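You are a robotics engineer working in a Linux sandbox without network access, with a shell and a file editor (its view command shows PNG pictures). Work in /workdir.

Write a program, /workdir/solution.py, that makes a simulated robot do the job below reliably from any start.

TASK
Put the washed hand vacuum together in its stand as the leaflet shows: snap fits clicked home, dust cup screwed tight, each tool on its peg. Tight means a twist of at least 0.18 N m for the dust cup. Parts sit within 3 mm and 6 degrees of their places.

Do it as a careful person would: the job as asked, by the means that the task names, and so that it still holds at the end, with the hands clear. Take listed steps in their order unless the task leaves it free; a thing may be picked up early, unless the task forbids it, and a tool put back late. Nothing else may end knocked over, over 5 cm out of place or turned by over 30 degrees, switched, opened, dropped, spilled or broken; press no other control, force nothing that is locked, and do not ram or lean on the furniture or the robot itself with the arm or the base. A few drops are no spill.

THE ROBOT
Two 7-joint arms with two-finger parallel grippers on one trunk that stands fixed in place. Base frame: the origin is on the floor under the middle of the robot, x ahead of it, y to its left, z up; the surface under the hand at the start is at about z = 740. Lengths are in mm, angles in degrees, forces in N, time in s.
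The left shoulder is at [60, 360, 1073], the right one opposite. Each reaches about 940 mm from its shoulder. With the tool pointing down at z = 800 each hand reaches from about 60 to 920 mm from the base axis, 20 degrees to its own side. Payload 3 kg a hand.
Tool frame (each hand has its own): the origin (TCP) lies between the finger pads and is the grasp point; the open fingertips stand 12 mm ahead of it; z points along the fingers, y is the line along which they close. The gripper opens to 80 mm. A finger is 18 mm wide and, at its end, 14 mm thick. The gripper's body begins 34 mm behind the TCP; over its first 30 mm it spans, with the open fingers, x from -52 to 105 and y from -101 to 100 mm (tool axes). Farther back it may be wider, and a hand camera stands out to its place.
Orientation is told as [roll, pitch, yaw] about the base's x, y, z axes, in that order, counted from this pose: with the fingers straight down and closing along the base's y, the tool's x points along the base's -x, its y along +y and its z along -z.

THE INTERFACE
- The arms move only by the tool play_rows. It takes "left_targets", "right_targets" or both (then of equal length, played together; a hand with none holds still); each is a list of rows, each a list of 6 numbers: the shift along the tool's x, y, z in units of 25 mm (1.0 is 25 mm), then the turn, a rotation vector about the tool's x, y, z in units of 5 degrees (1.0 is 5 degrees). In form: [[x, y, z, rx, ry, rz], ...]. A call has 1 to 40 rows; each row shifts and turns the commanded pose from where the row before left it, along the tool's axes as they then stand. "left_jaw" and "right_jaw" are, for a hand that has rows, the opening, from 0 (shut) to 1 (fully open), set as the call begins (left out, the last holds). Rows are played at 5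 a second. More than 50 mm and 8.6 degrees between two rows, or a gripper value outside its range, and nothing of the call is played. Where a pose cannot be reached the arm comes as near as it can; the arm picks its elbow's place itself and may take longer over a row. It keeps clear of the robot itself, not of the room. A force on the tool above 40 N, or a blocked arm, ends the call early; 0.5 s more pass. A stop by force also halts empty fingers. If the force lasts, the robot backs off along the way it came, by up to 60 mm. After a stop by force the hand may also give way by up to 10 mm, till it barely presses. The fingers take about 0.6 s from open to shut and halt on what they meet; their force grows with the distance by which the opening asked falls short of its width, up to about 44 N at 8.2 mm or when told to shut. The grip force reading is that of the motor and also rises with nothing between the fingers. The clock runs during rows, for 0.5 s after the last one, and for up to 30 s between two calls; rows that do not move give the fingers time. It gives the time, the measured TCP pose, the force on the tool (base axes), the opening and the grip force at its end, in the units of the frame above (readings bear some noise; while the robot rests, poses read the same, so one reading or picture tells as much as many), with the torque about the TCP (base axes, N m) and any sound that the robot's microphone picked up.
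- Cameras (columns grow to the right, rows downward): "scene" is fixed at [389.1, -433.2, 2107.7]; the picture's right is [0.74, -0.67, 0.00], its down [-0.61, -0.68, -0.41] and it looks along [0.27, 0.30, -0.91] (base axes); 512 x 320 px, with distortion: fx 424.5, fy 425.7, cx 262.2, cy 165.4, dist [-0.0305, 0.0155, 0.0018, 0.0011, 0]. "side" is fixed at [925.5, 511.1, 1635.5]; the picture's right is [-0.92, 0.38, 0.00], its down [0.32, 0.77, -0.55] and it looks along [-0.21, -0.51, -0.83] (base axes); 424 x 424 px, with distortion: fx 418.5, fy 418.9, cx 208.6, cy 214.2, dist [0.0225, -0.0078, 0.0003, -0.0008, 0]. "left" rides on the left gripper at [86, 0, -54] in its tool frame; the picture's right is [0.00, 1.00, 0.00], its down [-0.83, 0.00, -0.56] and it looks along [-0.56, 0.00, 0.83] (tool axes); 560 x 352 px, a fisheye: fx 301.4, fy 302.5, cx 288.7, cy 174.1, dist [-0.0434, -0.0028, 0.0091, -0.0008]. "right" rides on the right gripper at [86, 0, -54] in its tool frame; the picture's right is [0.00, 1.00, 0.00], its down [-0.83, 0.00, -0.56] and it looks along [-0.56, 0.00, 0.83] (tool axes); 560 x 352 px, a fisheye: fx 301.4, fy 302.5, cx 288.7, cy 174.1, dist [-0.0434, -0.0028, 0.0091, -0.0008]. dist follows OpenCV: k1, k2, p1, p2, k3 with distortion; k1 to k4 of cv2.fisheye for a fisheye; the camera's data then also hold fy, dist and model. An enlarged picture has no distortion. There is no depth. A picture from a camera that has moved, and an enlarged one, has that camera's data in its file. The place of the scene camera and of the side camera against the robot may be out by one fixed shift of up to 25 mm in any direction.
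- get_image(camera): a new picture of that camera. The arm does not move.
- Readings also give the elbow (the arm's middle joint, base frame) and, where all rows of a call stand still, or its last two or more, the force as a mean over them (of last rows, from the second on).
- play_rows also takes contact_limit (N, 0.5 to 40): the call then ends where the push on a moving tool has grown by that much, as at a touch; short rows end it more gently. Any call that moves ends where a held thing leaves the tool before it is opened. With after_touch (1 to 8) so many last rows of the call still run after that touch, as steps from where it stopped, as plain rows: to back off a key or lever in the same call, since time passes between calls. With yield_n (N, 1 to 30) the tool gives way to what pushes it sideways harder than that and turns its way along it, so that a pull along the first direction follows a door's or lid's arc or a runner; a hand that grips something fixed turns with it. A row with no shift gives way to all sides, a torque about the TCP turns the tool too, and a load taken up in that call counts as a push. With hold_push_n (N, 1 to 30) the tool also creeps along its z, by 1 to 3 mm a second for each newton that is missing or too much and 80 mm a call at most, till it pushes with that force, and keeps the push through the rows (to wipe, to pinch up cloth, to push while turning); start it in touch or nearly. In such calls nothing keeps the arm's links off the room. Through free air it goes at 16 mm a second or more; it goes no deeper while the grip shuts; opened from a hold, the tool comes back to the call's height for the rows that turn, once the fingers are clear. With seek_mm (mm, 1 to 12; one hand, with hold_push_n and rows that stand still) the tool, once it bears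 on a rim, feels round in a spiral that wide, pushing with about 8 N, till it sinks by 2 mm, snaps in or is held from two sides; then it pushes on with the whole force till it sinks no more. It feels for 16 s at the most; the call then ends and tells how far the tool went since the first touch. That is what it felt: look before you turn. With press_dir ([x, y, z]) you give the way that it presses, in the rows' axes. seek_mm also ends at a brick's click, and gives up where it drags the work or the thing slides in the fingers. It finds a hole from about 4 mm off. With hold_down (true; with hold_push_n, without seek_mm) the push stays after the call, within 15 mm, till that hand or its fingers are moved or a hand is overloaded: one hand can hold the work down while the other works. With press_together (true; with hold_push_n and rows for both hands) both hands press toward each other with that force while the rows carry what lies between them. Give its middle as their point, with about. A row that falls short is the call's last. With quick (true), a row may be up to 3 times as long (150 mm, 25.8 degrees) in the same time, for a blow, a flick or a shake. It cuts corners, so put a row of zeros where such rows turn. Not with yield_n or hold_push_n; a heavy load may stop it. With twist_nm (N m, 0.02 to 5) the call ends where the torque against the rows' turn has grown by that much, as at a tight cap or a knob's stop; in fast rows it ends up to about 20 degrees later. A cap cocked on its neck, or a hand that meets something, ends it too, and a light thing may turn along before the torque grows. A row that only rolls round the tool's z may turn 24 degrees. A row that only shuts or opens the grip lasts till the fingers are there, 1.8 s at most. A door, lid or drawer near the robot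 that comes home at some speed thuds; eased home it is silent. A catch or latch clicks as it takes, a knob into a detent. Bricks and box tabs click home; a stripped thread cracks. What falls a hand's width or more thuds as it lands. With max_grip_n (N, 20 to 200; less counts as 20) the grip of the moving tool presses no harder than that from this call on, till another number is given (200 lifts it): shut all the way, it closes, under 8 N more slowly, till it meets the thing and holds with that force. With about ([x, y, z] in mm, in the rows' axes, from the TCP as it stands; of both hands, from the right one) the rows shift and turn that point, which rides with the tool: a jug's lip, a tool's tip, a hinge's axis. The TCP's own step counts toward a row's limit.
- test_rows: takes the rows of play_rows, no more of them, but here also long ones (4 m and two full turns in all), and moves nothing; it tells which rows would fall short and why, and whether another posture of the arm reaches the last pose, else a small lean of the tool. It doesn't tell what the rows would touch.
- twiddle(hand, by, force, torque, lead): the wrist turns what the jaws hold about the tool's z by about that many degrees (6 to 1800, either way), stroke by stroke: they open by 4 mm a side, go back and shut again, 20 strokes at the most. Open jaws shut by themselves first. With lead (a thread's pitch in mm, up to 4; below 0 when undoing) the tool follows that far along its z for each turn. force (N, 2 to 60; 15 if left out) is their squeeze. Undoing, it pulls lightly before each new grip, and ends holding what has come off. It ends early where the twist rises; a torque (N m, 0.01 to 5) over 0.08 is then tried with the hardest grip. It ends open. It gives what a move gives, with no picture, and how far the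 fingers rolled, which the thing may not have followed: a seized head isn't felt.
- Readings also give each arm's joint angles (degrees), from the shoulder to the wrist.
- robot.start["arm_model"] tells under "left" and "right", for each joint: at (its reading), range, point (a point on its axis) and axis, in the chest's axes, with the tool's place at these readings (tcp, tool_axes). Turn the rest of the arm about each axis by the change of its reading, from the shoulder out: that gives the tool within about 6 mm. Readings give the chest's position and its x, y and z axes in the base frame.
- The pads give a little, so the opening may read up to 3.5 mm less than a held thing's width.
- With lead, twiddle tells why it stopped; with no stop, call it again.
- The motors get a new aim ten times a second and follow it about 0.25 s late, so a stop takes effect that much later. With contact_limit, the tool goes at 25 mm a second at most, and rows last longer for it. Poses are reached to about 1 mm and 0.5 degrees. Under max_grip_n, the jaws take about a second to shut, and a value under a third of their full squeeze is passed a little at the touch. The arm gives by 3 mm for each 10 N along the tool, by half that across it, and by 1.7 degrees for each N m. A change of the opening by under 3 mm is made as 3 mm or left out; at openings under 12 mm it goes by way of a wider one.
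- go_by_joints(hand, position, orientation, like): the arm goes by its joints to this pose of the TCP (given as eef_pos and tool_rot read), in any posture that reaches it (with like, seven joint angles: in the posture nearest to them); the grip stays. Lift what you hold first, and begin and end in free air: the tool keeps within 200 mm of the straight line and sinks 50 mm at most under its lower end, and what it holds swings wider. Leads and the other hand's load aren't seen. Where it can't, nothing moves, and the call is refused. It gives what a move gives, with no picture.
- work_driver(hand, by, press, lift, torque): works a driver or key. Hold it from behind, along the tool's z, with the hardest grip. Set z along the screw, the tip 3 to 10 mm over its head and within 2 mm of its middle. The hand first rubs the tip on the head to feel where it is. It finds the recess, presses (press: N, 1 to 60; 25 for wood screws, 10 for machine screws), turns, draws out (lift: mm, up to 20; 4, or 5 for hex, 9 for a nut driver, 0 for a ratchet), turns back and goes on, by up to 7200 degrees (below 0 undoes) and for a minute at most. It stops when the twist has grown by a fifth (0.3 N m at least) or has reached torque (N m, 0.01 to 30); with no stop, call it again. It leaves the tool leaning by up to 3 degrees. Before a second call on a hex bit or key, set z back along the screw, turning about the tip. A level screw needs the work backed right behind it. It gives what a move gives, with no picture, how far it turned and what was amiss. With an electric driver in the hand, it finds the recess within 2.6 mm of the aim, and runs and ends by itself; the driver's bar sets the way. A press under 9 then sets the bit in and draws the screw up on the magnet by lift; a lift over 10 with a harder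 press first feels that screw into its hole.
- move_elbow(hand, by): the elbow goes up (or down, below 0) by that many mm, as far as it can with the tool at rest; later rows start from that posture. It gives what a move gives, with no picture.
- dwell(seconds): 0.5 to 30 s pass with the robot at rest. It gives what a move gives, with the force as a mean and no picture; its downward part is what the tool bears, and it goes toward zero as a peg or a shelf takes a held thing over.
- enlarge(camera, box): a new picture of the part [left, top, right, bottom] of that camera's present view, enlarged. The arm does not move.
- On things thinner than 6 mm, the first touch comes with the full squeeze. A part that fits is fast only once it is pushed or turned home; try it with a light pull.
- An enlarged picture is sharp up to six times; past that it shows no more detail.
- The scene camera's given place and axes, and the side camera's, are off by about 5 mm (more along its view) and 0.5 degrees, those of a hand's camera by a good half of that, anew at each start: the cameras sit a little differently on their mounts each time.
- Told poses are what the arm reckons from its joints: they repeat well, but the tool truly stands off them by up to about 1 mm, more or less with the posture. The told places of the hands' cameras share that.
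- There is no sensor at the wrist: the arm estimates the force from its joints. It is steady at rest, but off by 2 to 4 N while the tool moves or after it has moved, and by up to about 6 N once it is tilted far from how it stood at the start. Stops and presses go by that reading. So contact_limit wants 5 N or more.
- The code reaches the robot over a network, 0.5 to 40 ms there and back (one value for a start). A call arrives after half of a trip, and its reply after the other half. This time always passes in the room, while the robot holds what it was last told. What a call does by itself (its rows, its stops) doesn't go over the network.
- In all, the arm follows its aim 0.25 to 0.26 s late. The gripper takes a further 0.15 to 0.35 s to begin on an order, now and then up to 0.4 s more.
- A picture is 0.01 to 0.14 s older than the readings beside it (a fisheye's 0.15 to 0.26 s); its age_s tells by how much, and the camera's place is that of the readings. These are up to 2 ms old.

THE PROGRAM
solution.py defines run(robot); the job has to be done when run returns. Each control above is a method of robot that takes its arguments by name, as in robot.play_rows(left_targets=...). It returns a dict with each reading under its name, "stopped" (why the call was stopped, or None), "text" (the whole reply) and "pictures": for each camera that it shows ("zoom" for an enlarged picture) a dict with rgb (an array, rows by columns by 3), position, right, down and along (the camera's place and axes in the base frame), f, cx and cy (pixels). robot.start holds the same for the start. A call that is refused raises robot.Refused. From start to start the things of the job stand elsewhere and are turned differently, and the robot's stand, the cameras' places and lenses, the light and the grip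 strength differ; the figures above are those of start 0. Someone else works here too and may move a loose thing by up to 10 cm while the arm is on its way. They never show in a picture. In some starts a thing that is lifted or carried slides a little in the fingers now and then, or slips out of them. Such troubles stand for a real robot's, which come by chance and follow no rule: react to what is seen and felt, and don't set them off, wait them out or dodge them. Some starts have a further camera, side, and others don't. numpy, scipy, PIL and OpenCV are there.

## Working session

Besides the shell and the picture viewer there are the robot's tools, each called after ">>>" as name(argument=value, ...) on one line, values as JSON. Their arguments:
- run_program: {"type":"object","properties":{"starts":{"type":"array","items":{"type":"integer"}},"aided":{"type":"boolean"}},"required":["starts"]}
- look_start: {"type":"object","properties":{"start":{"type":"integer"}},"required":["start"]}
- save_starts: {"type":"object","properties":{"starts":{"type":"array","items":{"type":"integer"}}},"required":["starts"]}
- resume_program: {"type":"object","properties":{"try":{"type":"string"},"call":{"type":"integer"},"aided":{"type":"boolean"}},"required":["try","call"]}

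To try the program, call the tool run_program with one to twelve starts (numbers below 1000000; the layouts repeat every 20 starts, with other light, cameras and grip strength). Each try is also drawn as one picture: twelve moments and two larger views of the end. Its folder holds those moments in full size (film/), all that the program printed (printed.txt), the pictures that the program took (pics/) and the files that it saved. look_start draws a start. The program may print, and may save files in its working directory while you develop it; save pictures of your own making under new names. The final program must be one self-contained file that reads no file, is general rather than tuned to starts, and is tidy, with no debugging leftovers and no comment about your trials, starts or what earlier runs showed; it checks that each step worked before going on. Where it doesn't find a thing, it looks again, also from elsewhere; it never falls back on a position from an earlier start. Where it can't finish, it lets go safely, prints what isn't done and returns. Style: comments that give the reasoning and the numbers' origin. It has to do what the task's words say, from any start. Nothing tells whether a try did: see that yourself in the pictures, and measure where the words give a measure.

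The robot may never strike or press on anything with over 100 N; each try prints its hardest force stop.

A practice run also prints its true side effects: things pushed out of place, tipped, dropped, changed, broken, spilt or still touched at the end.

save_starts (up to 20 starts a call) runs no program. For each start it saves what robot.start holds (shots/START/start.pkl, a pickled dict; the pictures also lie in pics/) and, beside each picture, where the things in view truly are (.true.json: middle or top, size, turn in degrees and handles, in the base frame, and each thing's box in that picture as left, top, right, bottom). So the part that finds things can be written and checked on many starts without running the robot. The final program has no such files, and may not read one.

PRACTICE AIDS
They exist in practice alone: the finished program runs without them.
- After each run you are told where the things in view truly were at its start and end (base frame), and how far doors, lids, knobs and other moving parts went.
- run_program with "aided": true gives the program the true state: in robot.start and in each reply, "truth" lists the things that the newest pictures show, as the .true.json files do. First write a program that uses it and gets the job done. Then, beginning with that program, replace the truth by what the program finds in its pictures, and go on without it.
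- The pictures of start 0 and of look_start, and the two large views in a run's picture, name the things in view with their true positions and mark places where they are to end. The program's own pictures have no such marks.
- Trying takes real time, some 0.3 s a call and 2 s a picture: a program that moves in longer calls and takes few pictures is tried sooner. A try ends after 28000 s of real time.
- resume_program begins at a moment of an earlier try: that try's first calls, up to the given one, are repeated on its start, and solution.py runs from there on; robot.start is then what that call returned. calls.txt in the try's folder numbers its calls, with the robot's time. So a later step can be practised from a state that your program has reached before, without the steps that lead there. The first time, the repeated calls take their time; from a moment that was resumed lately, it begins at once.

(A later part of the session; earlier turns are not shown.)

```bash
cd /workdir && wc -l src/* && cat src/80_job.py
```

```text
     1 src/00_head.py
    82 src/10_geometry.py
   153 src/20_solids.py
    66 src/25_catalogue.py
    29 src/26_parts.py
    57 src/27_hand.py
   223 src/30_views.py
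   138 src/35_finder.py
    72 src/40_kinematics.py
   157 src/50_arm.py
   157 src/60_bench.py
   255 src/70_planner.py
   539 src/80_job.py
  1929 total
# ======================================================================================
# The job
# ======================================================================================

# Tool poses (x, y outward, yaw) for looking over the table from above the leaflet and the finished
# vacuum. Each spot shows from several sides. The second round is for things that the first one misses.
SURVEYS = (((700, 450, -90), (720, 180, -90), (640, 100, 0), (720, 30, 90), (700, 250, 90), (580, 350, 0)),
           ((560, 540, 0), (760, 560, -45), (780, 300, -20), (770, 90, 30), (520, 20, 45), (500, 240, 0), (520, 420, 90)))
SURVEY_Z = 1020
PARKING = (420, 420, 1060)

GRIP = 30               # N: pads at this force carry about 40 N of push, more than any snap fit wants
TOUCH = 8               # N: a guarded move ends here, clear of the force reading's 4 N of drift
PRESS = 32              # N: snap fits want up to 25, and the robot stops itself at 40
STIFFNESS = np.array([6.7, 6.7, 1.7])       # N per mm that the aim lies beyond a blocked tool
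TIGHT = 0.45            # N m: the 0.18 asked for, with room for the reading's 0.1 of noise
# Where to aim next when a part lands on a rim: mm toward the camera, which is the less sure direction, and across.
# The steps are as wide as the narrowest chamfer.
SEARCH = 1.2 * np.array([(0, 0), (1, 0), (-1, 0), (0, 1), (0, -1), (2, 0), (-2, 0), (1.5, 1.5), (-1.5, 1.5), (1.5, -1.5), (-1.5, -1.5)])


class Job:
    def __init__(self, robot):
        self.link = Link(robot)
        self.arms = [Arm(self.link, side) for side in ("left", "right")]
        self.bench = Bench()
        self.planner = Planner(self.bench, self.arms)
        self.carrying = None        # the move that is under way
        self.begun = False          # whether anything has been picked up yet
        self.tamped = set()         # the parts that have been pressed with the fingertips since they were put on
        self.tight = False

    # ---- getting about ----

    def travel(self, arm, goal, posture=None):
        if posture is None:
            (posture,), (cost,) = postures_for(arm.chain, goal[None], np.vstack([SEEDS, arm.joints]))
            if cost == np.inf:
                raise Trouble(f"out of the {arm.side} arm's reach")
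        way = self.planner.path(arm, goal, posture)
        # The robot finds its own way within a hop, so the hops are kept short.
        stops = [joints for a, b in zip(way, way[1:])
                 for joints in np.linspace(a, b, math.ceil(np.abs((b - a) / (30, 30, 30, 30, 45, 45, 70)).max()) + 1)[1:]]
        for joints in stops[:-1]:
            arm.hop(arm.chain.forward(joints[None])[0][0], joints)
        arm.hop(goal, posture)
        arm.play([Arm.STILL] * 3)       # a picture is a quarter of a second old

    def park(self, arm):
        goal = shift(np.array(PARKING) * (1, arm.outward, 1)) @ DOWN
        if apart(arm.T, goal)[0] > 20:
            self.travel(arm, goal)

    def give_way_to(self, arm):
        self.park(next(other for other in self.arms if other is not arm))

    def withdraw(self, arm):
        """Lifts the hand, wherever it is, till it is clear of everything."""
        balls = placed(arm.balls(), np.array([raised(arm.T, rise) for rise in Planner.RISES]))
        free = (self.bench.clearance(balls) > 12) & ((balls[..., 2] - balls[..., 3]).min(1) > OVERHEAD)
        if not free[0]:
            arm.step(0, 0, Planner.RISES[free.argmax() if free.any() else -1], contact_limit=2 * TOUCH)

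    # ---- looking ----

    def survey(self):
        """Maps the table. Parts that are still where the map has them aren't searched for again."""
        bench, views = self.bench, []
        for arm in self.arms:
            self.park(arm)
            arm.jaws(80)        # open fingers hide the least
        for poses in SURVEYS:
            for arm in self.arms:
                for x, y, yaw in poses:
                    self.travel(arm, shift(x, y * arm.outward, SURVEY_Z) @ turn(Z, yaw * arm.outward) @ DOWN)
                    views.append(arm.look())
                self.park(arm)
            if not bench.find_supports(views):
                continue
            bench.calibrate(views, (6, 4, 2.5, 1.5))
            bench.forget_moved(views)
            self.search(bench.missing(), views)
            if self.begun and poses is SURVEYS[0]:
                if bench.due() in bench.missing():      # it may have got onto its seat, where no search of the table finds it
                    bench.things[bench.due()] = Thing(bench.due(), bench.seat(bench.due()))
                    self.secure(bench.due())
                if bench.due() not in bench.missing():      # else it may be hiding the part before it
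                    self.search(self.check_seated(), views)
            if not bench.missing():
                return
        if "stand" not in bench.things:
            raise Trouble("the stand isn't to be seen")

    def search(self, names, views):
        """Finds these parts in the views. Doubtful finds get a close look, and the next best is tried if they fail it."""
        bench = self.bench
        for _ in range(3):
            doubtful = bench.find_parts(names, views)
            bench.calibrate(views, (2.5, 1.5, 1))
            bench.settle()
            for thing in sorted((bench.things[name] for name in doubtful), key=lambda thing: thing.centre[1]):
                self.is_there(thing, self.go_and_see(thing).look(thing.skin))
            names = [name for name in doubtful if name not in bench.things]
            if not names:
                return

    def go_and_see(self, thing, end_on=False):
        """Brings a hand to where its camera sees the thing well, and gives that arm."""
        arm, goal, posture = self.planner.viewpoint(thing, end_on)
        self.bench.used_eyes.append((thing.name, apply(goal, CAMERA)))
        self.give_way_to(arm)
        self.travel(arm, goal, posture)
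        return arm

    def check_ends(self, name):
        """The filter and the strainer look nearly alike from both ends. A look onto one end tells which it is."""
        thing = self.bench.things[name]
        view = self.go_and_see(thing, end_on=True).look(thing.skin)
        self.confirm(thing, view)
        other_way = Thing(name, thing.T @ about(turn(X, 180), thing.shape.middle))
        if name == "filter":
            wrong = wrong_end(thing, view)
        else:       # the mesh is off the middle, and only the shut end is chamfered
            wrong = np.argmax([refit(t, [view], resting_slack(t, 1), self.bench.others(thing)) for t in (thing, other_way)])
        if wrong:
            thing.T = other_way.T

    def check_seated(self):
        """Looks at each tool on its peg and at the top of the vacuum. Gives the parts that are to be done again."""
        bench, undone = self.bench, []
        for name in [name for name in PARTS if name in bench.seated and name not in PEG_X][-1:] \
                + [name for name in PEG_X if name in bench.seated]:
            bench.seated.remove(name)
            self.secure(name)
            if name not in bench.seated:
                print(f"The {name} isn't in its place any more.")
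                undone.append(name)
        return [name for name in undone if name not in bench.things]

    def is_there(self, thing, view):
        """Whether a close view shows a resting thing about where the map has it. The map is put right either way."""
        bench, seen = self.bench, copy.copy(thing)
        share = refit(seen, [view], resting_slack(thing, 1), bench.others(thing))
        if share * plausible(seen, view, bench.others(thing)) > SEEN[thing.name]:
            thing.T = seen.T
            return True
        if thing.name not in bench.seated:
            bench.refuted.append(bench.things.pop(thing.name))
        return False

    def confirm(self, thing, view):
        if not self.is_there(thing, view):
            raise Trouble(f"the {thing.name} isn't where it was")

    def sight_load(self, arm, view):
        """Finds how the part lies in the fingers: it can shift along the pads and swivel between them."""
        axes, pads, trials = arm.T[:3, :3], apply(arm.T, PAD * Z), []
        for slide, swivel in itertools.product((0, 10), (0, -20, 20)):
            load = arm.load
            load.T = shift(0, 0, -slide) @ about(turn(axes[:, 1], swivel), pads) @ load.T
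            trials.append((refit(load, [view], (1, 0.3, 1, 0.5, 2.5, 0.5), self.bench.others(load), axes), load.T))
            if trials[0][0] > SEEN[arm.held]:       # it is about where it was
                break
        share, T = max(trials, key=lambda trial: trial[0])
        if share < SEEN[load.name]:
            if arm.opening < arm.held_width - 4 or arm.reading("grip_force") < 0.25:      # nothing is between the pads
                arm.held = None
            raise Trouble(f"the {load.name} isn't in the fingers as it should be")
        arm.grip = inverse(arm.T) @ T

    def sight_seat(self, name, view, load=()):
        """Finds what the part goes onto, if the view shows it."""
        bench = self.bench
        receiver = bench.things[PARTS[name].onto]
        before, others = receiver.T, [*bench.others(receiver), *load]
        if len(visible_edges(receiver, view, others)) < 40:
            return
        share = refit(receiver, [view], (1, 1, 0.3, 0.01, 0.01, 0.01 if receiver.shape.round else 0.2), others)
        moved = apply(receiver.T @ inverse(before), bench.seat(name)[:3, 3]) - bench.seat(name)[:3, 3]
        if share < SEEN[receiver.name] or np.linalg.norm(moved) > 8:
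            receiver.T = before
            raise Trouble(f"the {receiver.name} isn't where it was")
        for other in ["stand", *bench.seated]:
            if bench.things[other] is not receiver:
                bench.things[other].T = shift(moved) @ bench.things[other].T

    def mouth(self, name):
        """Points round the top of what the part goes onto."""
        seat = self.bench.seat(name)
        return apply(seat, np.array(list(itertools.product((-26, 26), (-26, 26), (PARTS[name].travel, PARTS[name].travel - 20)))))

    # ---- taking and leaving ----

    def come_down(self, arm, thing, grasp, station, opening, rises=None):
        """Brings the open hand down over a part, aiming by two pictures on the way."""
        thing.T = station.part
        arm.jaws(opening)
        self.travel(arm, raised(thing.T @ grasp.T, station.rise), station.posture)
        views = []
        for rise in rises or (station.rise, 32):
            arm.reach(raised(thing.T @ grasp.T, rise), contact_limit=TOUCH)
            views.append(arm.look(thing.skin))
            self.confirm(thing, views[-1])
        refit(thing, views, resting_slack(thing, 1), self.bench.others(thing))

    def pinch_lightly(self, arm, width, least, most):
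        """Grips a soft part with a force between these two, so that it stays about round.

        The jaws miss the opening asked by up to 1 mm and push with 5.4 N for each mm, and they make no
        small changes. So they open and shut again until the force is right.
        """
        ask = width - 0.4
        for tries in range(25):
            arm.jaws(ask, max_grip_n=200)
            force, dent = arm.reading("grip_force"), width - arm.opening
            if force <= least:
                ask -= 0.2 + 0.3 * max(-dent, 0)
            elif force >= most or dent > 1.5 + tries / 5:
                ask += np.clip((force - (least + most) / 2) / 8, 0.2, 0.5)
            else:
                return
            arm.jaws(width + 5)
        raise Trouble("the jaws find no light grip")

    def take(self, name, move):
        arm, grasp, thing = move.arm, move.grasp, self.bench.things[name]
        self.give_way_to(arm)
        self.come_down(arm, thing, grasp, move.source, grasp.width + 10)
        self.planner.failed.append(grasp)       # till the part is let go as planned
        arm.reach(thing.T @ grasp.T, pace=5, contact_limit=TOUCH)
        if name == "ring":
            self.pinch_lightly(arm, grasp.width, 0.35, 1.5)
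        elif name == "foam":
            self.pinch_lightly(arm, grasp.width - 1.5, 0.6, 2.8)
        else:
            arm.jaws(0, max_grip_n=GRIP)
        if abs(arm.opening - grasp.width) > 4.5:
            raise Trouble(f"the fingers closed to {arm.opening:.0f} mm on the {name}")
        arm.held, arm.held_width, arm.grip = name, arm.opening, inverse(grasp.T)
        self.carrying = move._replace(source=move.source._replace(part=thing.T))
        del self.bench.things[name]
        self.begun = True
        self.tamped.discard(name)
        if name == "cup":
            self.tight, self.bench.screwed = False, 0.0
        arm.reach(raised(thing.T @ grasp.T, 14), pace=2)
        arm.reach(raised(thing.T @ grasp.T, move.source.rise))
        self.sight_load(arm, arm.look(arm.load.skin))

    def let_go(self, arm, rise):
        load = Thing(arm.held, arm.load.T)
        arm.jaws(self.carrying.grasp.width + 7)
        self.bench.things[load.name], arm.held, self.carrying = load, None, None
        arm.reach(raised(arm.aim, rise), contact_limit=2 * TOUCH)

    def put_down(self, arm, station):
        """Leaves the held part on a free place."""
        def tool(rise):
            return raised(station.part, rise) @ inverse(arm.grip)

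        name = arm.held
        self.travel(arm, tool(station.rise), station.posture)
        try:
            self.sight_load(arm, arm.look(arm.load.skin))
        except Trouble as trouble:      # if it is still there, it is set down by feel and not dropped
            print(trouble)
        if not arm.line(tool(25), contact_limit=TOUCH):
            arm.line(tool(-0.5), pace=2, contact_limit=TOUCH)
        self.let_go(arm, station.rise)
        self.bench.things[name].T = station.part

    def latched(self, name):
        """Whether all snap fits up to this part have been heard to click, and none to pop open since."""
        due = sum(PARTS[other].snaps for other in {name, *self.bench.seated})
        return self.link.sounds.count("snap") - self.link.sounds.count("pop") >= due

    def press(self, arm, name, idle, force, depth):
        """Pushes straight down, up to that force, by `depth` at most or till the awaited click; then eases off."""
        start, aim, awaited = arm.T[:3, 3], arm.aim, not self.latched(name)
        for _ in range(16):
            load, moved = arm.force - idle, arm.T[:3, 3] - start
            if load[2] > force - 1 or -moved[2] > depth or awaited and self.latched(name):
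                break
            # Under load the arm also gives sideways; that would tip the work, so it is steered back.
            if arm.step(*0.7 * (load / STIFFNESS - moved)[:2], -min(2.5, (force - load[2]) / STIFFNESS[2])):
                break
        arm.line(raised(aim, arm.T[2, 3] - aim[2, 3]))

    def insert(self, arm, station):
        """Lowers the held part into its place and presses it home."""
        name = arm.held
        part = PARTS[name]

        def tool(rise, aside=(0, 0)):
            seat = self.bench.seat(name)
            return shift(*aside, rise) @ pose(station.part[:3, :3], seat[:3, 3]) @ inverse(arm.grip)

        def look():
            view = arm.look(np.concatenate([arm.load.skin, self.mouth(name)]))
            self.sight_load(arm, view)
            self.sight_seat(name, view, [arm.load])

        def lower(rise, aside):
            """Goes down to that height over the seat, or till the part bears on something. Gives the height reached."""
            for _ in range(3):
                stopped = arm.line(tool(rise, aside), pace=1.5, contact_limit=TOUCH)
                if not stopped or "left the tool" not in stopped:
                    break
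            if name in SOFT and rise > 0:       # these slide in the fingers before the arm feels a rim
                self.sight_load(arm, arm.look(arm.load.skin))
            return arm.load.T[2, 3] - self.bench.seat(name)[2, 3]

        end = RING_DROP if name == "ring" else 0
        self.travel(arm, tool(end + station.rise), station.posture)
        # A hand that leans far has the seat under its camera's chin; it stands back for the first look.
        back = -50 * arm.T[:2, 2] * (arm.T[2, 0] > 0.5)
        arm.reach(tool(end + station.rise, back))
        look()
        arm.reach(tool(end + station.rise))
        toward = unit((apply(arm.T, CAMERA) - arm.load.centre) * (1, 1, 0))
        for aside in SEARCH @ np.array([toward, np.cross(Z, toward)])[:, :2]:
            arm.reach(tool(part.travel + 6), contact_limit=TOUCH)
            look()
            arm.reach(tool(part.travel + 3, aside), contact_limit=TOUCH)
            idle = arm.force
            gap = lower(max(part.snug - 6, end), aside)
            if gap < part.snug - 3:
                break
            arm.step(0, 0, part.travel + 5 - gap, pace=3)
        else:
            raise Trouble(f"the {name} doesn't go in")
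        # From here the part is guided. If it binds, the hand gives way to it; drawn out, it would take the others along.
        for _ in range(3):
            if gap > end + 2:
                self.ease(arm, idle)
                gap = lower(end - 0.5, (arm.aim[:2, 3] - tool(0)[:2, 3]))
        if part.snaps and not self.latched(name):
            self.press(arm, name, idle, PRESS, gap + 6)
        self.let_go(arm, station.rise)

    def tamp(self, name):
        """Presses a part home with the fingertips. Those for the ring and the foam straddle what these are on."""
        thing, opening = self.bench.things[name], dict(ring=42, foam=27).get(name, 0)
        grasp = Grasp(0, shift(0, 0, thing.shape.height) @ DOWN @ shift(0, 0, -12), opening)
        upright = raised(self.bench.seat(name), max(thing.centre[2] - thing.shape.middle[2] - self.bench.seat(name)[2, 3], 0))
        choices = self.planner.stations(name, Planner.alike(name, upright), grasp, opening, 28, skip=(name, PARTS[name].onto))
        if not choices:
            raise Trouble(f"no hand can press on the {name}")
        arm, station = min(choices.items(), key=lambda item: item[1].cost)
        self.give_way_to(arm)
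        arm.jaws(opening, max_grip_n=200)
        self.travel(arm, raised(station.part @ grasp.T, station.rise), station.posture)
        arm.reach(raised(station.part @ grasp.T, 8), contact_limit=TOUCH)
        idle, home = arm.force, self.bench.seat(name)[2, 3] + thing.shape.height + 12
        arm.step(0, 0, home - 1 - arm.T[2, 3], pace=1.5, contact_limit=TOUCH)
        hard = PARTS[name].snaps or name not in SOFT and not self.latched(name)
        self.press(arm, name, idle, PRESS + 3 if hard else TOUCH, arm.T[2, 3] - home + 3)
        arm.reach(raised(arm.aim, station.rise))
        arm.jaws(40)
        self.tamped.add(name)
        return arm

    def sight_on_seat(self, arm, name):
        """Looks for a part at its seat and on the way there. Gives the pose that the picture shows, or None."""
        bench, part = self.bench, PARTS[name]
        seat, others = bench.seat(name), bench.others(bench.things[name])
        view = arm.look(np.concatenate([Thing(name, seat).skin, Thing(name, raised(seat, part.snug)).skin, self.mouth(name)]))
        trials = []
        for rise in np.linspace(0, part.snug, part.snug // 10 + 1):       # it may have stuck on the way
            trial = Thing(name, raised(seat, rise))
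            share = refit(trial, [view], (0.3, 0.3, 1.5, 1.5, 1.5, 0.01 if trial.shape.round else 2), others)
            trials.append((share * plausible(trial, view, others) - 0.05 * (rise > 0), trial.T))
        share, T = max(trials, key=lambda trial: trial[0])
        return T if share > SEEN[name] else None

    def sits_home(self, name, T):
        """The task allows 3 mm and 6 degrees.

        A part that is right down is held centred and upright by what it is on, closer than a picture
        could tell. So it is the height that counts, and for a flat nozzle the heading.
        """
        off = inverse(self.bench.seat(name)) @ T
        return (math.hypot(*off[:2, 3]) < 4 and angle(off[:3, 2], Z) < 8 and abs(off[2, 3]) < 2.5
                and (SHAPES[name].round or abs(heading(off[:3, 0])) < 5))

    def secure(self, name, arm=None):
        """Checks a part that should be on its seat, and presses it home if need be.

        The first look is from where the given hand stands. Nothing is concluded against the part
        without a second look from elsewhere. The map gets the pose that the pictures show, or none.
        """
        bench, thing = self.bench, self.bench.things[name]
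        for tamps in range(3):
            shown = None
            for second in (False, True):
                T = self.sight_on_seat(arm if arm and not second else self.go_and_see(thing), name)
                shown = shown if T is None else T
                if T is not None and self.sits_home(name, T):
                    break
            if shown is None:
                del bench.things[name]
                return
            thing.T = shown
            # A tamp is harder than any snap fit wants, so after one the picture is proof enough.
            if self.sits_home(name, shown) and (self.latched(name) or not PARTS[name].snaps or name in self.tamped):
                thing.T = pose(bench.seat(name)[:3, :3], (*thing.centre[:2], bench.seat(name)[2, 3]))
                bench.seated.append(name)
                return
            if tamps < 2:
                arm = self.tamp(name)

    def install(self, name):
        for _ in range(7):
            if name not in self.bench.things:
                raise Trouble(f"the {name} isn't to be seen")
            if name == "filter" or name == "strainer" and self.bench.things[name].axis[2] < 0.9:
                self.check_ends(name)
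            what, move, to_seat = self.planner.first_move(name)
            self.take(what, move)
            (self.insert if to_seat else self.put_down)(move.arm, move.target)
            self.planner.failed.pop()
            if to_seat:
                self.secure(name, move.arm)
                if name in self.bench.seated:
                    return
        raise Trouble(f"the {name} won't go home")

    # ---- the dust cup's thread ----

    def ease(self, arm, idle):
        """Moves a gripping hand sideways till it hardly pushes on the work."""
        load = (arm.force - idle) * (1, 1, 0)
        if np.linalg.norm(load) > 2.5:
            arm.step(load / STIFFNESS)

    def screw_cup(self):
        """One hand holds the motor, which would turn along in the stand; the other turns the cup."""
        bench = self.bench
        (holder, hold, holding), (turner, twist, turning) = self.planner.screwing()
        motor, cup = bench.things["motor"], bench.things["cup"]
        self.park(turner)
        self.come_down(holder, motor, hold, holding, hold.width + 12, (24, 0))      # from higher up, the cup hides it
        holder.reach(motor.T @ hold.T, pace=5, contact_limit=TOUCH)
        holder_idle = holder.force
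        holder.jaws(0, max_grip_n=20)       # slips at about 0.65 N m, so the thread can't be stripped
        if abs(holder.opening - hold.width) > 3.5:
            raise Trouble("the hand missed the motor")
        self.ease(holder, holder_idle)
        self.come_down(turner, cup, twist, turning, twist.width + 8)
        start = cup.T @ twist.T

        def torques():
            return np.array([turner.reading("torque")[2], -holder.reading("torque")[2]])

        def roll(degrees, **limits):
            before = turner.aim
            stopped = turner.line(before @ turn(Z, degrees) @ shift(0, 0, CUP_THREAD * degrees / 360), turn_pace=3, **limits)
            bench.screwed += apart(before, turner.aim)[1]
            return stopped

        while not self.tight:
            if bench.screwed > 720:
                raise Trouble("the cup's thread doesn't take")
            turner.reach(start, pace=5, turn_pace=8, contact_limit=TOUCH if turner.T[2, 3] > start[2, 3] + 5 else None)
            idle, slack = turner.force, torques()
            turner.jaws(0, max_grip_n=GRIP)
            if abs(turner.opening - twist.width) > 3.5:
                raise Trouble("the hand missed the cup")
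            self.ease(turner, idle)
            turner.step(0, 0, -3)        # 5 N, so that the thread catches
            for _ in range(2):
                stopped = roll(STROKE / 2, twist_nm=0.3)
                self.ease(turner, idle)
                # The twist grows by 0.13 N m a degree once the cup is down on the ring.
                for _ in range(8 if stopped or np.mean(torques() - slack) > 0.2 else 0):
                    if np.mean(torques() - slack) > TIGHT:
                        self.tight = True
                        break
                    roll(1.5)
                if self.tight:
                    break
            turner.jaws(twist.width + 8)
            turner.aim = turner.T
        cup.T = bench.seat("cup")
        turner.reach(raised(turner.aim, turning.rise), contact_limit=2 * TOUCH)
        self.park(turner)
        holder.jaws(hold.width + 12)
        holder.reach(raised(holder.aim, holding.rise), contact_limit=2 * TOUCH)
        if not self.latched("cup"):       # a sideways push has unlatched the motor
            self.tamp("cup")

    # ---- the whole ----

    def recover(self):
        """Frees both hands after trouble, the upper one first. A held part goes back where it came from."""
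        for arm in sorted(self.arms, key=lambda arm: -arm.T[2, 3]):
            try:
                if arm.held:
                    self.withdraw(arm)
                    self.put_down(arm, self.carrying.source)
            except Trouble as trouble:
                print(trouble)
            try:
                arm.held = None
                arm.jaws(min(arm.opening + 10, 80))
                self.withdraw(arm)
                self.park(arm)
            except Trouble as trouble:
                print(trouble)

    def undone(self):
        return [f"the {name} isn't in its place" for name in PARTS if name not in self.bench.seated] \
            + ["the cup isn't screwed tight"] * (not self.tight)

    def work(self):
        self.survey()
        for name in PARTS:
            if name not in self.bench.seated:
                self.install(name)
            if name == "cup" and not self.tight:
                self.screw_cup()
        self.check_seated()
        for arm in self.arms:
            self.park(arm)
        if self.undone():
            raise Trouble("something has come off again")


def run(robot):
    job = Job(robot)
    for _ in range(10):
        try:
            job.work()
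            print("The vacuum is put together.")
            return
        except Trouble as trouble:
            print(trouble)
            job.recover()
    print("Not done:", "; ".join(job.undone()))
```

```bash
cd /workdir && cat src/60_bench.py
```

```text
# ======================================================================================
# The map of the table
# ======================================================================================

class Bench:
    # A rating is the share of edges found times the match of colours. A thing's true pose rates 0.2 to
    # 0.6. Empty places rate under 0.15, a wrong pose of the right thing up to 0.25, and a white part
    # on the leaflet's lines up to 0.35.
    FOUND, LIKELY, SURE = 0.14, 0.3, 0.42

    def __init__(self):
        self.things = {}        # by name: the stand, the trays, the ring's boss, and each part that isn't in a hand
        self.seated = []        # the parts that are in their places
        self.screwed = 0.0      # degrees that the cup has been turned since it was put on
        self.refuted = []       # things that a close look didn't find where the map had them
        self.used_eyes = []     # where a camera has been to check on something: (the thing's name, the place)

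    def others(self, thing):
        """What may hide a thing."""
        return [t for t in self.things.values() if t is not thing and t.name != "tray"
                and np.linalg.norm(t.centre - thing.centre) < t.shape.bound + thing.shape.bound + 120]

    def loose(self):
        return [name for name in PARTS if name in self.things and name not in self.seated]

    def missing(self):
        return [name for name in PARTS if name not in self.things]

    def supports(self):
        return [t for t in self.things.values() if t.name in FLOORS]

    def seat(self, name):
        """Where the part belongs: on its peg, or on the axis of what it goes onto."""
        T = self.things["stand"].T @ shift(PEG_X.get(name, SOCKET_X), 0, PARTS[name].seat)
        if PARTS[name].onto != "stand":
            T[:2, 3] = self.things[PARTS[name].onto].centre[:2]
        return raised(T, -CUP_THREAD * min(self.screwed / 360, 1)) if name == "cup" else T

    def due(self):
        """The part whose turn it is."""
        return next((name for name in PARTS if name not in self.seated), None)

    def clearance(self, balls, skip=()):
        """For each set of balls (n, m, 4), the least room between it and anything on the map."""
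        points, radius = balls[..., :3].reshape(-1, 3), balls[..., 3].ravel()
        gap = points[:, 2] - TABLE_Z
        low, high = points.min(0) - radius.max() - 20, points.max(0) + radius.max() + 20
        for name, thing in self.things.items():
            centre, bound = thing.centre, thing.shape.bound
            if name not in skip and np.all((centre + bound > low) & (centre - bound < high)):
                near = np.flatnonzero(points[:, 2] - radius < thing.skin[:, 2].max() + 20)
                near = near[np.linalg.norm(points[near] - centre, axis=1) - radius[near] < bound + 20]
                gap[near] = np.minimum(gap[near], thing.distance(points[near]))
        return (gap - radius).reshape(balls.shape[:2]).min(1)

    def rate(self, thing, views, reaches=(4, 2.5, 1.5), slack=None):
        """Fits a thing to plain views, and tells how well its edges and its colours are borne out."""
        others = self.others(thing)
        edges, = fit([thing], views, [slack or resting_slack(thing, 3)], others, reaches)
        return edges * colour_match(thing, views, others) * min(1, 0.4 + 0.2 * len(views))

    def credit(self, thing):
        """A find counts for half each time that a close look has failed to see it there."""
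        return 0.5 ** sum(t.name == thing.name and np.linalg.norm(t.centre - thing.centre) < 12 and angle(t.axis, thing.axis) < 30
                          for t in self.refuted)

    def find_supports(self, views):
        """Puts the stand, the two trays and the leaflet on the map; tells whether the stand was found."""
        plans, found = [Plan(view, 12) for view in views], {}

        def search(name, keys, poses, **options):
            rated = [(self.rate(t, best_views(t, views, 6), (12, 7, 4, 2.5), (8, 8, 0.01, 0.01, 0.01, 4)), t)
                     for t in candidates(name, poses, plans, 2 + 2 * len(keys), **options)]
            for rating, thing in sorted(rated, key=lambda item: -item[0]):
                if keys and rating > self.FOUND and all(np.linalg.norm(thing.centre - t.centre) > 150 for t in found.values()):
                    found[keys.pop(0)] = thing

        search("stand", ["stand"], all_headings(SHAPES["stand"], [np.eye(4)], 12))
        if "stand" not in found:
            return False
        search("tray", ["first tray", "second tray"], all_headings(SHAPES["tray"], [np.eye(4)], 12))
        # The leaflet faces the robot from behind the stand.
        middle = found["stand"].centre
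        search("leaflet", ["leaflet"], [turn(Z, degrees) @ LEAFLET_LEAN for degrees in range(-120, -59, 5)],
               possible=lambda spots: (np.abs(spots[..., 0] - middle[0] - 175) < 70) & (np.abs(spots[..., 1] - middle[1]) < 160))
        self.things.update(found)
        for name in PARTS:      # what is in the stand goes with it
            if name in self.seated:
                self.things[name].T = self.seat(name)
        return True

    def before_leaflet(self, spots):
        """The leaflet shows pictures of the parts, so nothing under or behind it counts."""
        if "leaflet" not in self.things:
            return np.ones(spots.shape[:-1], bool)
        across, up, _ = np.moveaxis(apply(inverse(self.things["leaflet"].T), spots), -1, 0)
        return (np.abs(across) > 215) | (up < -4)

    def forget_moved(self, views):
        """Takes off the map the loose parts that the views don't show well where it has them, or that are on the vacuum."""
        for name in self.loose():
            thing = self.things[name]
            if thing.foot > OVERHEAD - 60 or self.rate(thing, best_views(thing, views)) < self.LIKELY:
                del self.things[name]

    def find_parts(self, names, views):
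        """Searches the views for these parts and maps those that it finds. Gives the finds that want a close look."""
        plans, rated, doubtful = [Plan(view, 4) for view in views if names], [], []
        for name in names:
            rests = SHAPES[name].rests()[:2 if name in SOFT else None]
            for some in (rests[:1], rests[1:]):      # the slow search for fallen parts only if need be
                if not any(rating * self.credit(thing) > self.LIKELY and thing.name == name for rating, thing in rated):
                    poses = all_headings(SHAPES[name], some, 4)
                    rated += [(self.rate(t, best_views(t, views)), t)
                              for t in candidates(name, poses, plans, 5, self.supports(), self.before_leaflet)]
        # The best ratings go first, and no two things can be in the same place.
        for rating, thing in sorted(rated, key=lambda item: -item[0] * self.credit(item[1])):
            taken = [t for t in self.things.values() if t.name in PARTS]
            if rating > self.FOUND and thing.name not in self.things and not any(
                    t.distance(thing.skin).min() < -3 or np.linalg.norm(t.centre - thing.centre) < 15 for t in taken):
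                self.things[thing.name] = thing
                if rating * self.credit(thing) < self.SURE:
                    doubtful.append(thing.name)
        ring = self.things.get("ring")
        if "ring" in names and ring and ring.foot > surface_under(ring.centre, self.supports()) + BOSS_SEAT / 2:
            self.things["boss"] = Thing("boss", raised(ring.T, -BOSS_SEAT))
        return doubtful

    def calibrate(self, views, reaches):
        """Finds how the hand cameras truly sit, from things whose sizes and heights are known."""
        things = [t for t in self.things.values() if t.name not in ("boss", *self.seated) and t.axis[2] > 0.999]
        slack = [(3, 3, 0.01, 0.01, 0.01, 0.01 if t.shape.round else 2) for t in things]
        fit(things, views, slack, reaches=reaches, mounts=list(dict.fromkeys(view.mount for view in views)))

    def settle(self):
        """Pictures tell the height of a lying part to 2 mm only; what it rests on tells it better."""
        for thing in (self.things[name] for name in self.loose()):
            if abs(thing.axis[2]) < 0.99:
                points = apply(thing.T, thing.shape.edge_at)
                gap = min((points[:, 2] - surface_under(points, self.supports())).min(),
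                          *(np.min(t.distance(points)) for t in self.supports()))
                if abs(gap) < 3:
                    thing.T = raised(thing.T, -gap)

    def free_spots(self, thing, radius):
        """Places where a part can be left for a while: on the trays, and on the table before the stand."""
        stand = self.things["stand"].T
        before = -stand[:3, 1] * np.sign(stand[0, 1])
        spots = [stand[:3, 3] + 125 * before + along * stand[:3, 0] for along in (0, -70, 70, 130)]
        spots += [apply(t.T, np.array([x, y, 0.0])) for t in self.supports() if t.name == "tray"
                  for x in (-60, 0, 60) for y in (-85, -30, 30, 85)]
        spots = np.array([(*spot[:2], surface_under(spot, self.supports())) for spot in spots])
        room = np.array([min(t.distance(spot + (0, 0, 14)) for name, t in self.things.items()
                             if name != thing.name and t.name != "tray") for spot in spots])
        # Room for a finger beside the part; the roomiest of the near places first.
        order = np.argsort(np.linalg.norm(spots - stand[:3, 3], axis=1) - 3 * np.minimum(room, 70))
        return [spots[k] for k in order if room[k] > radius + 22]
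```

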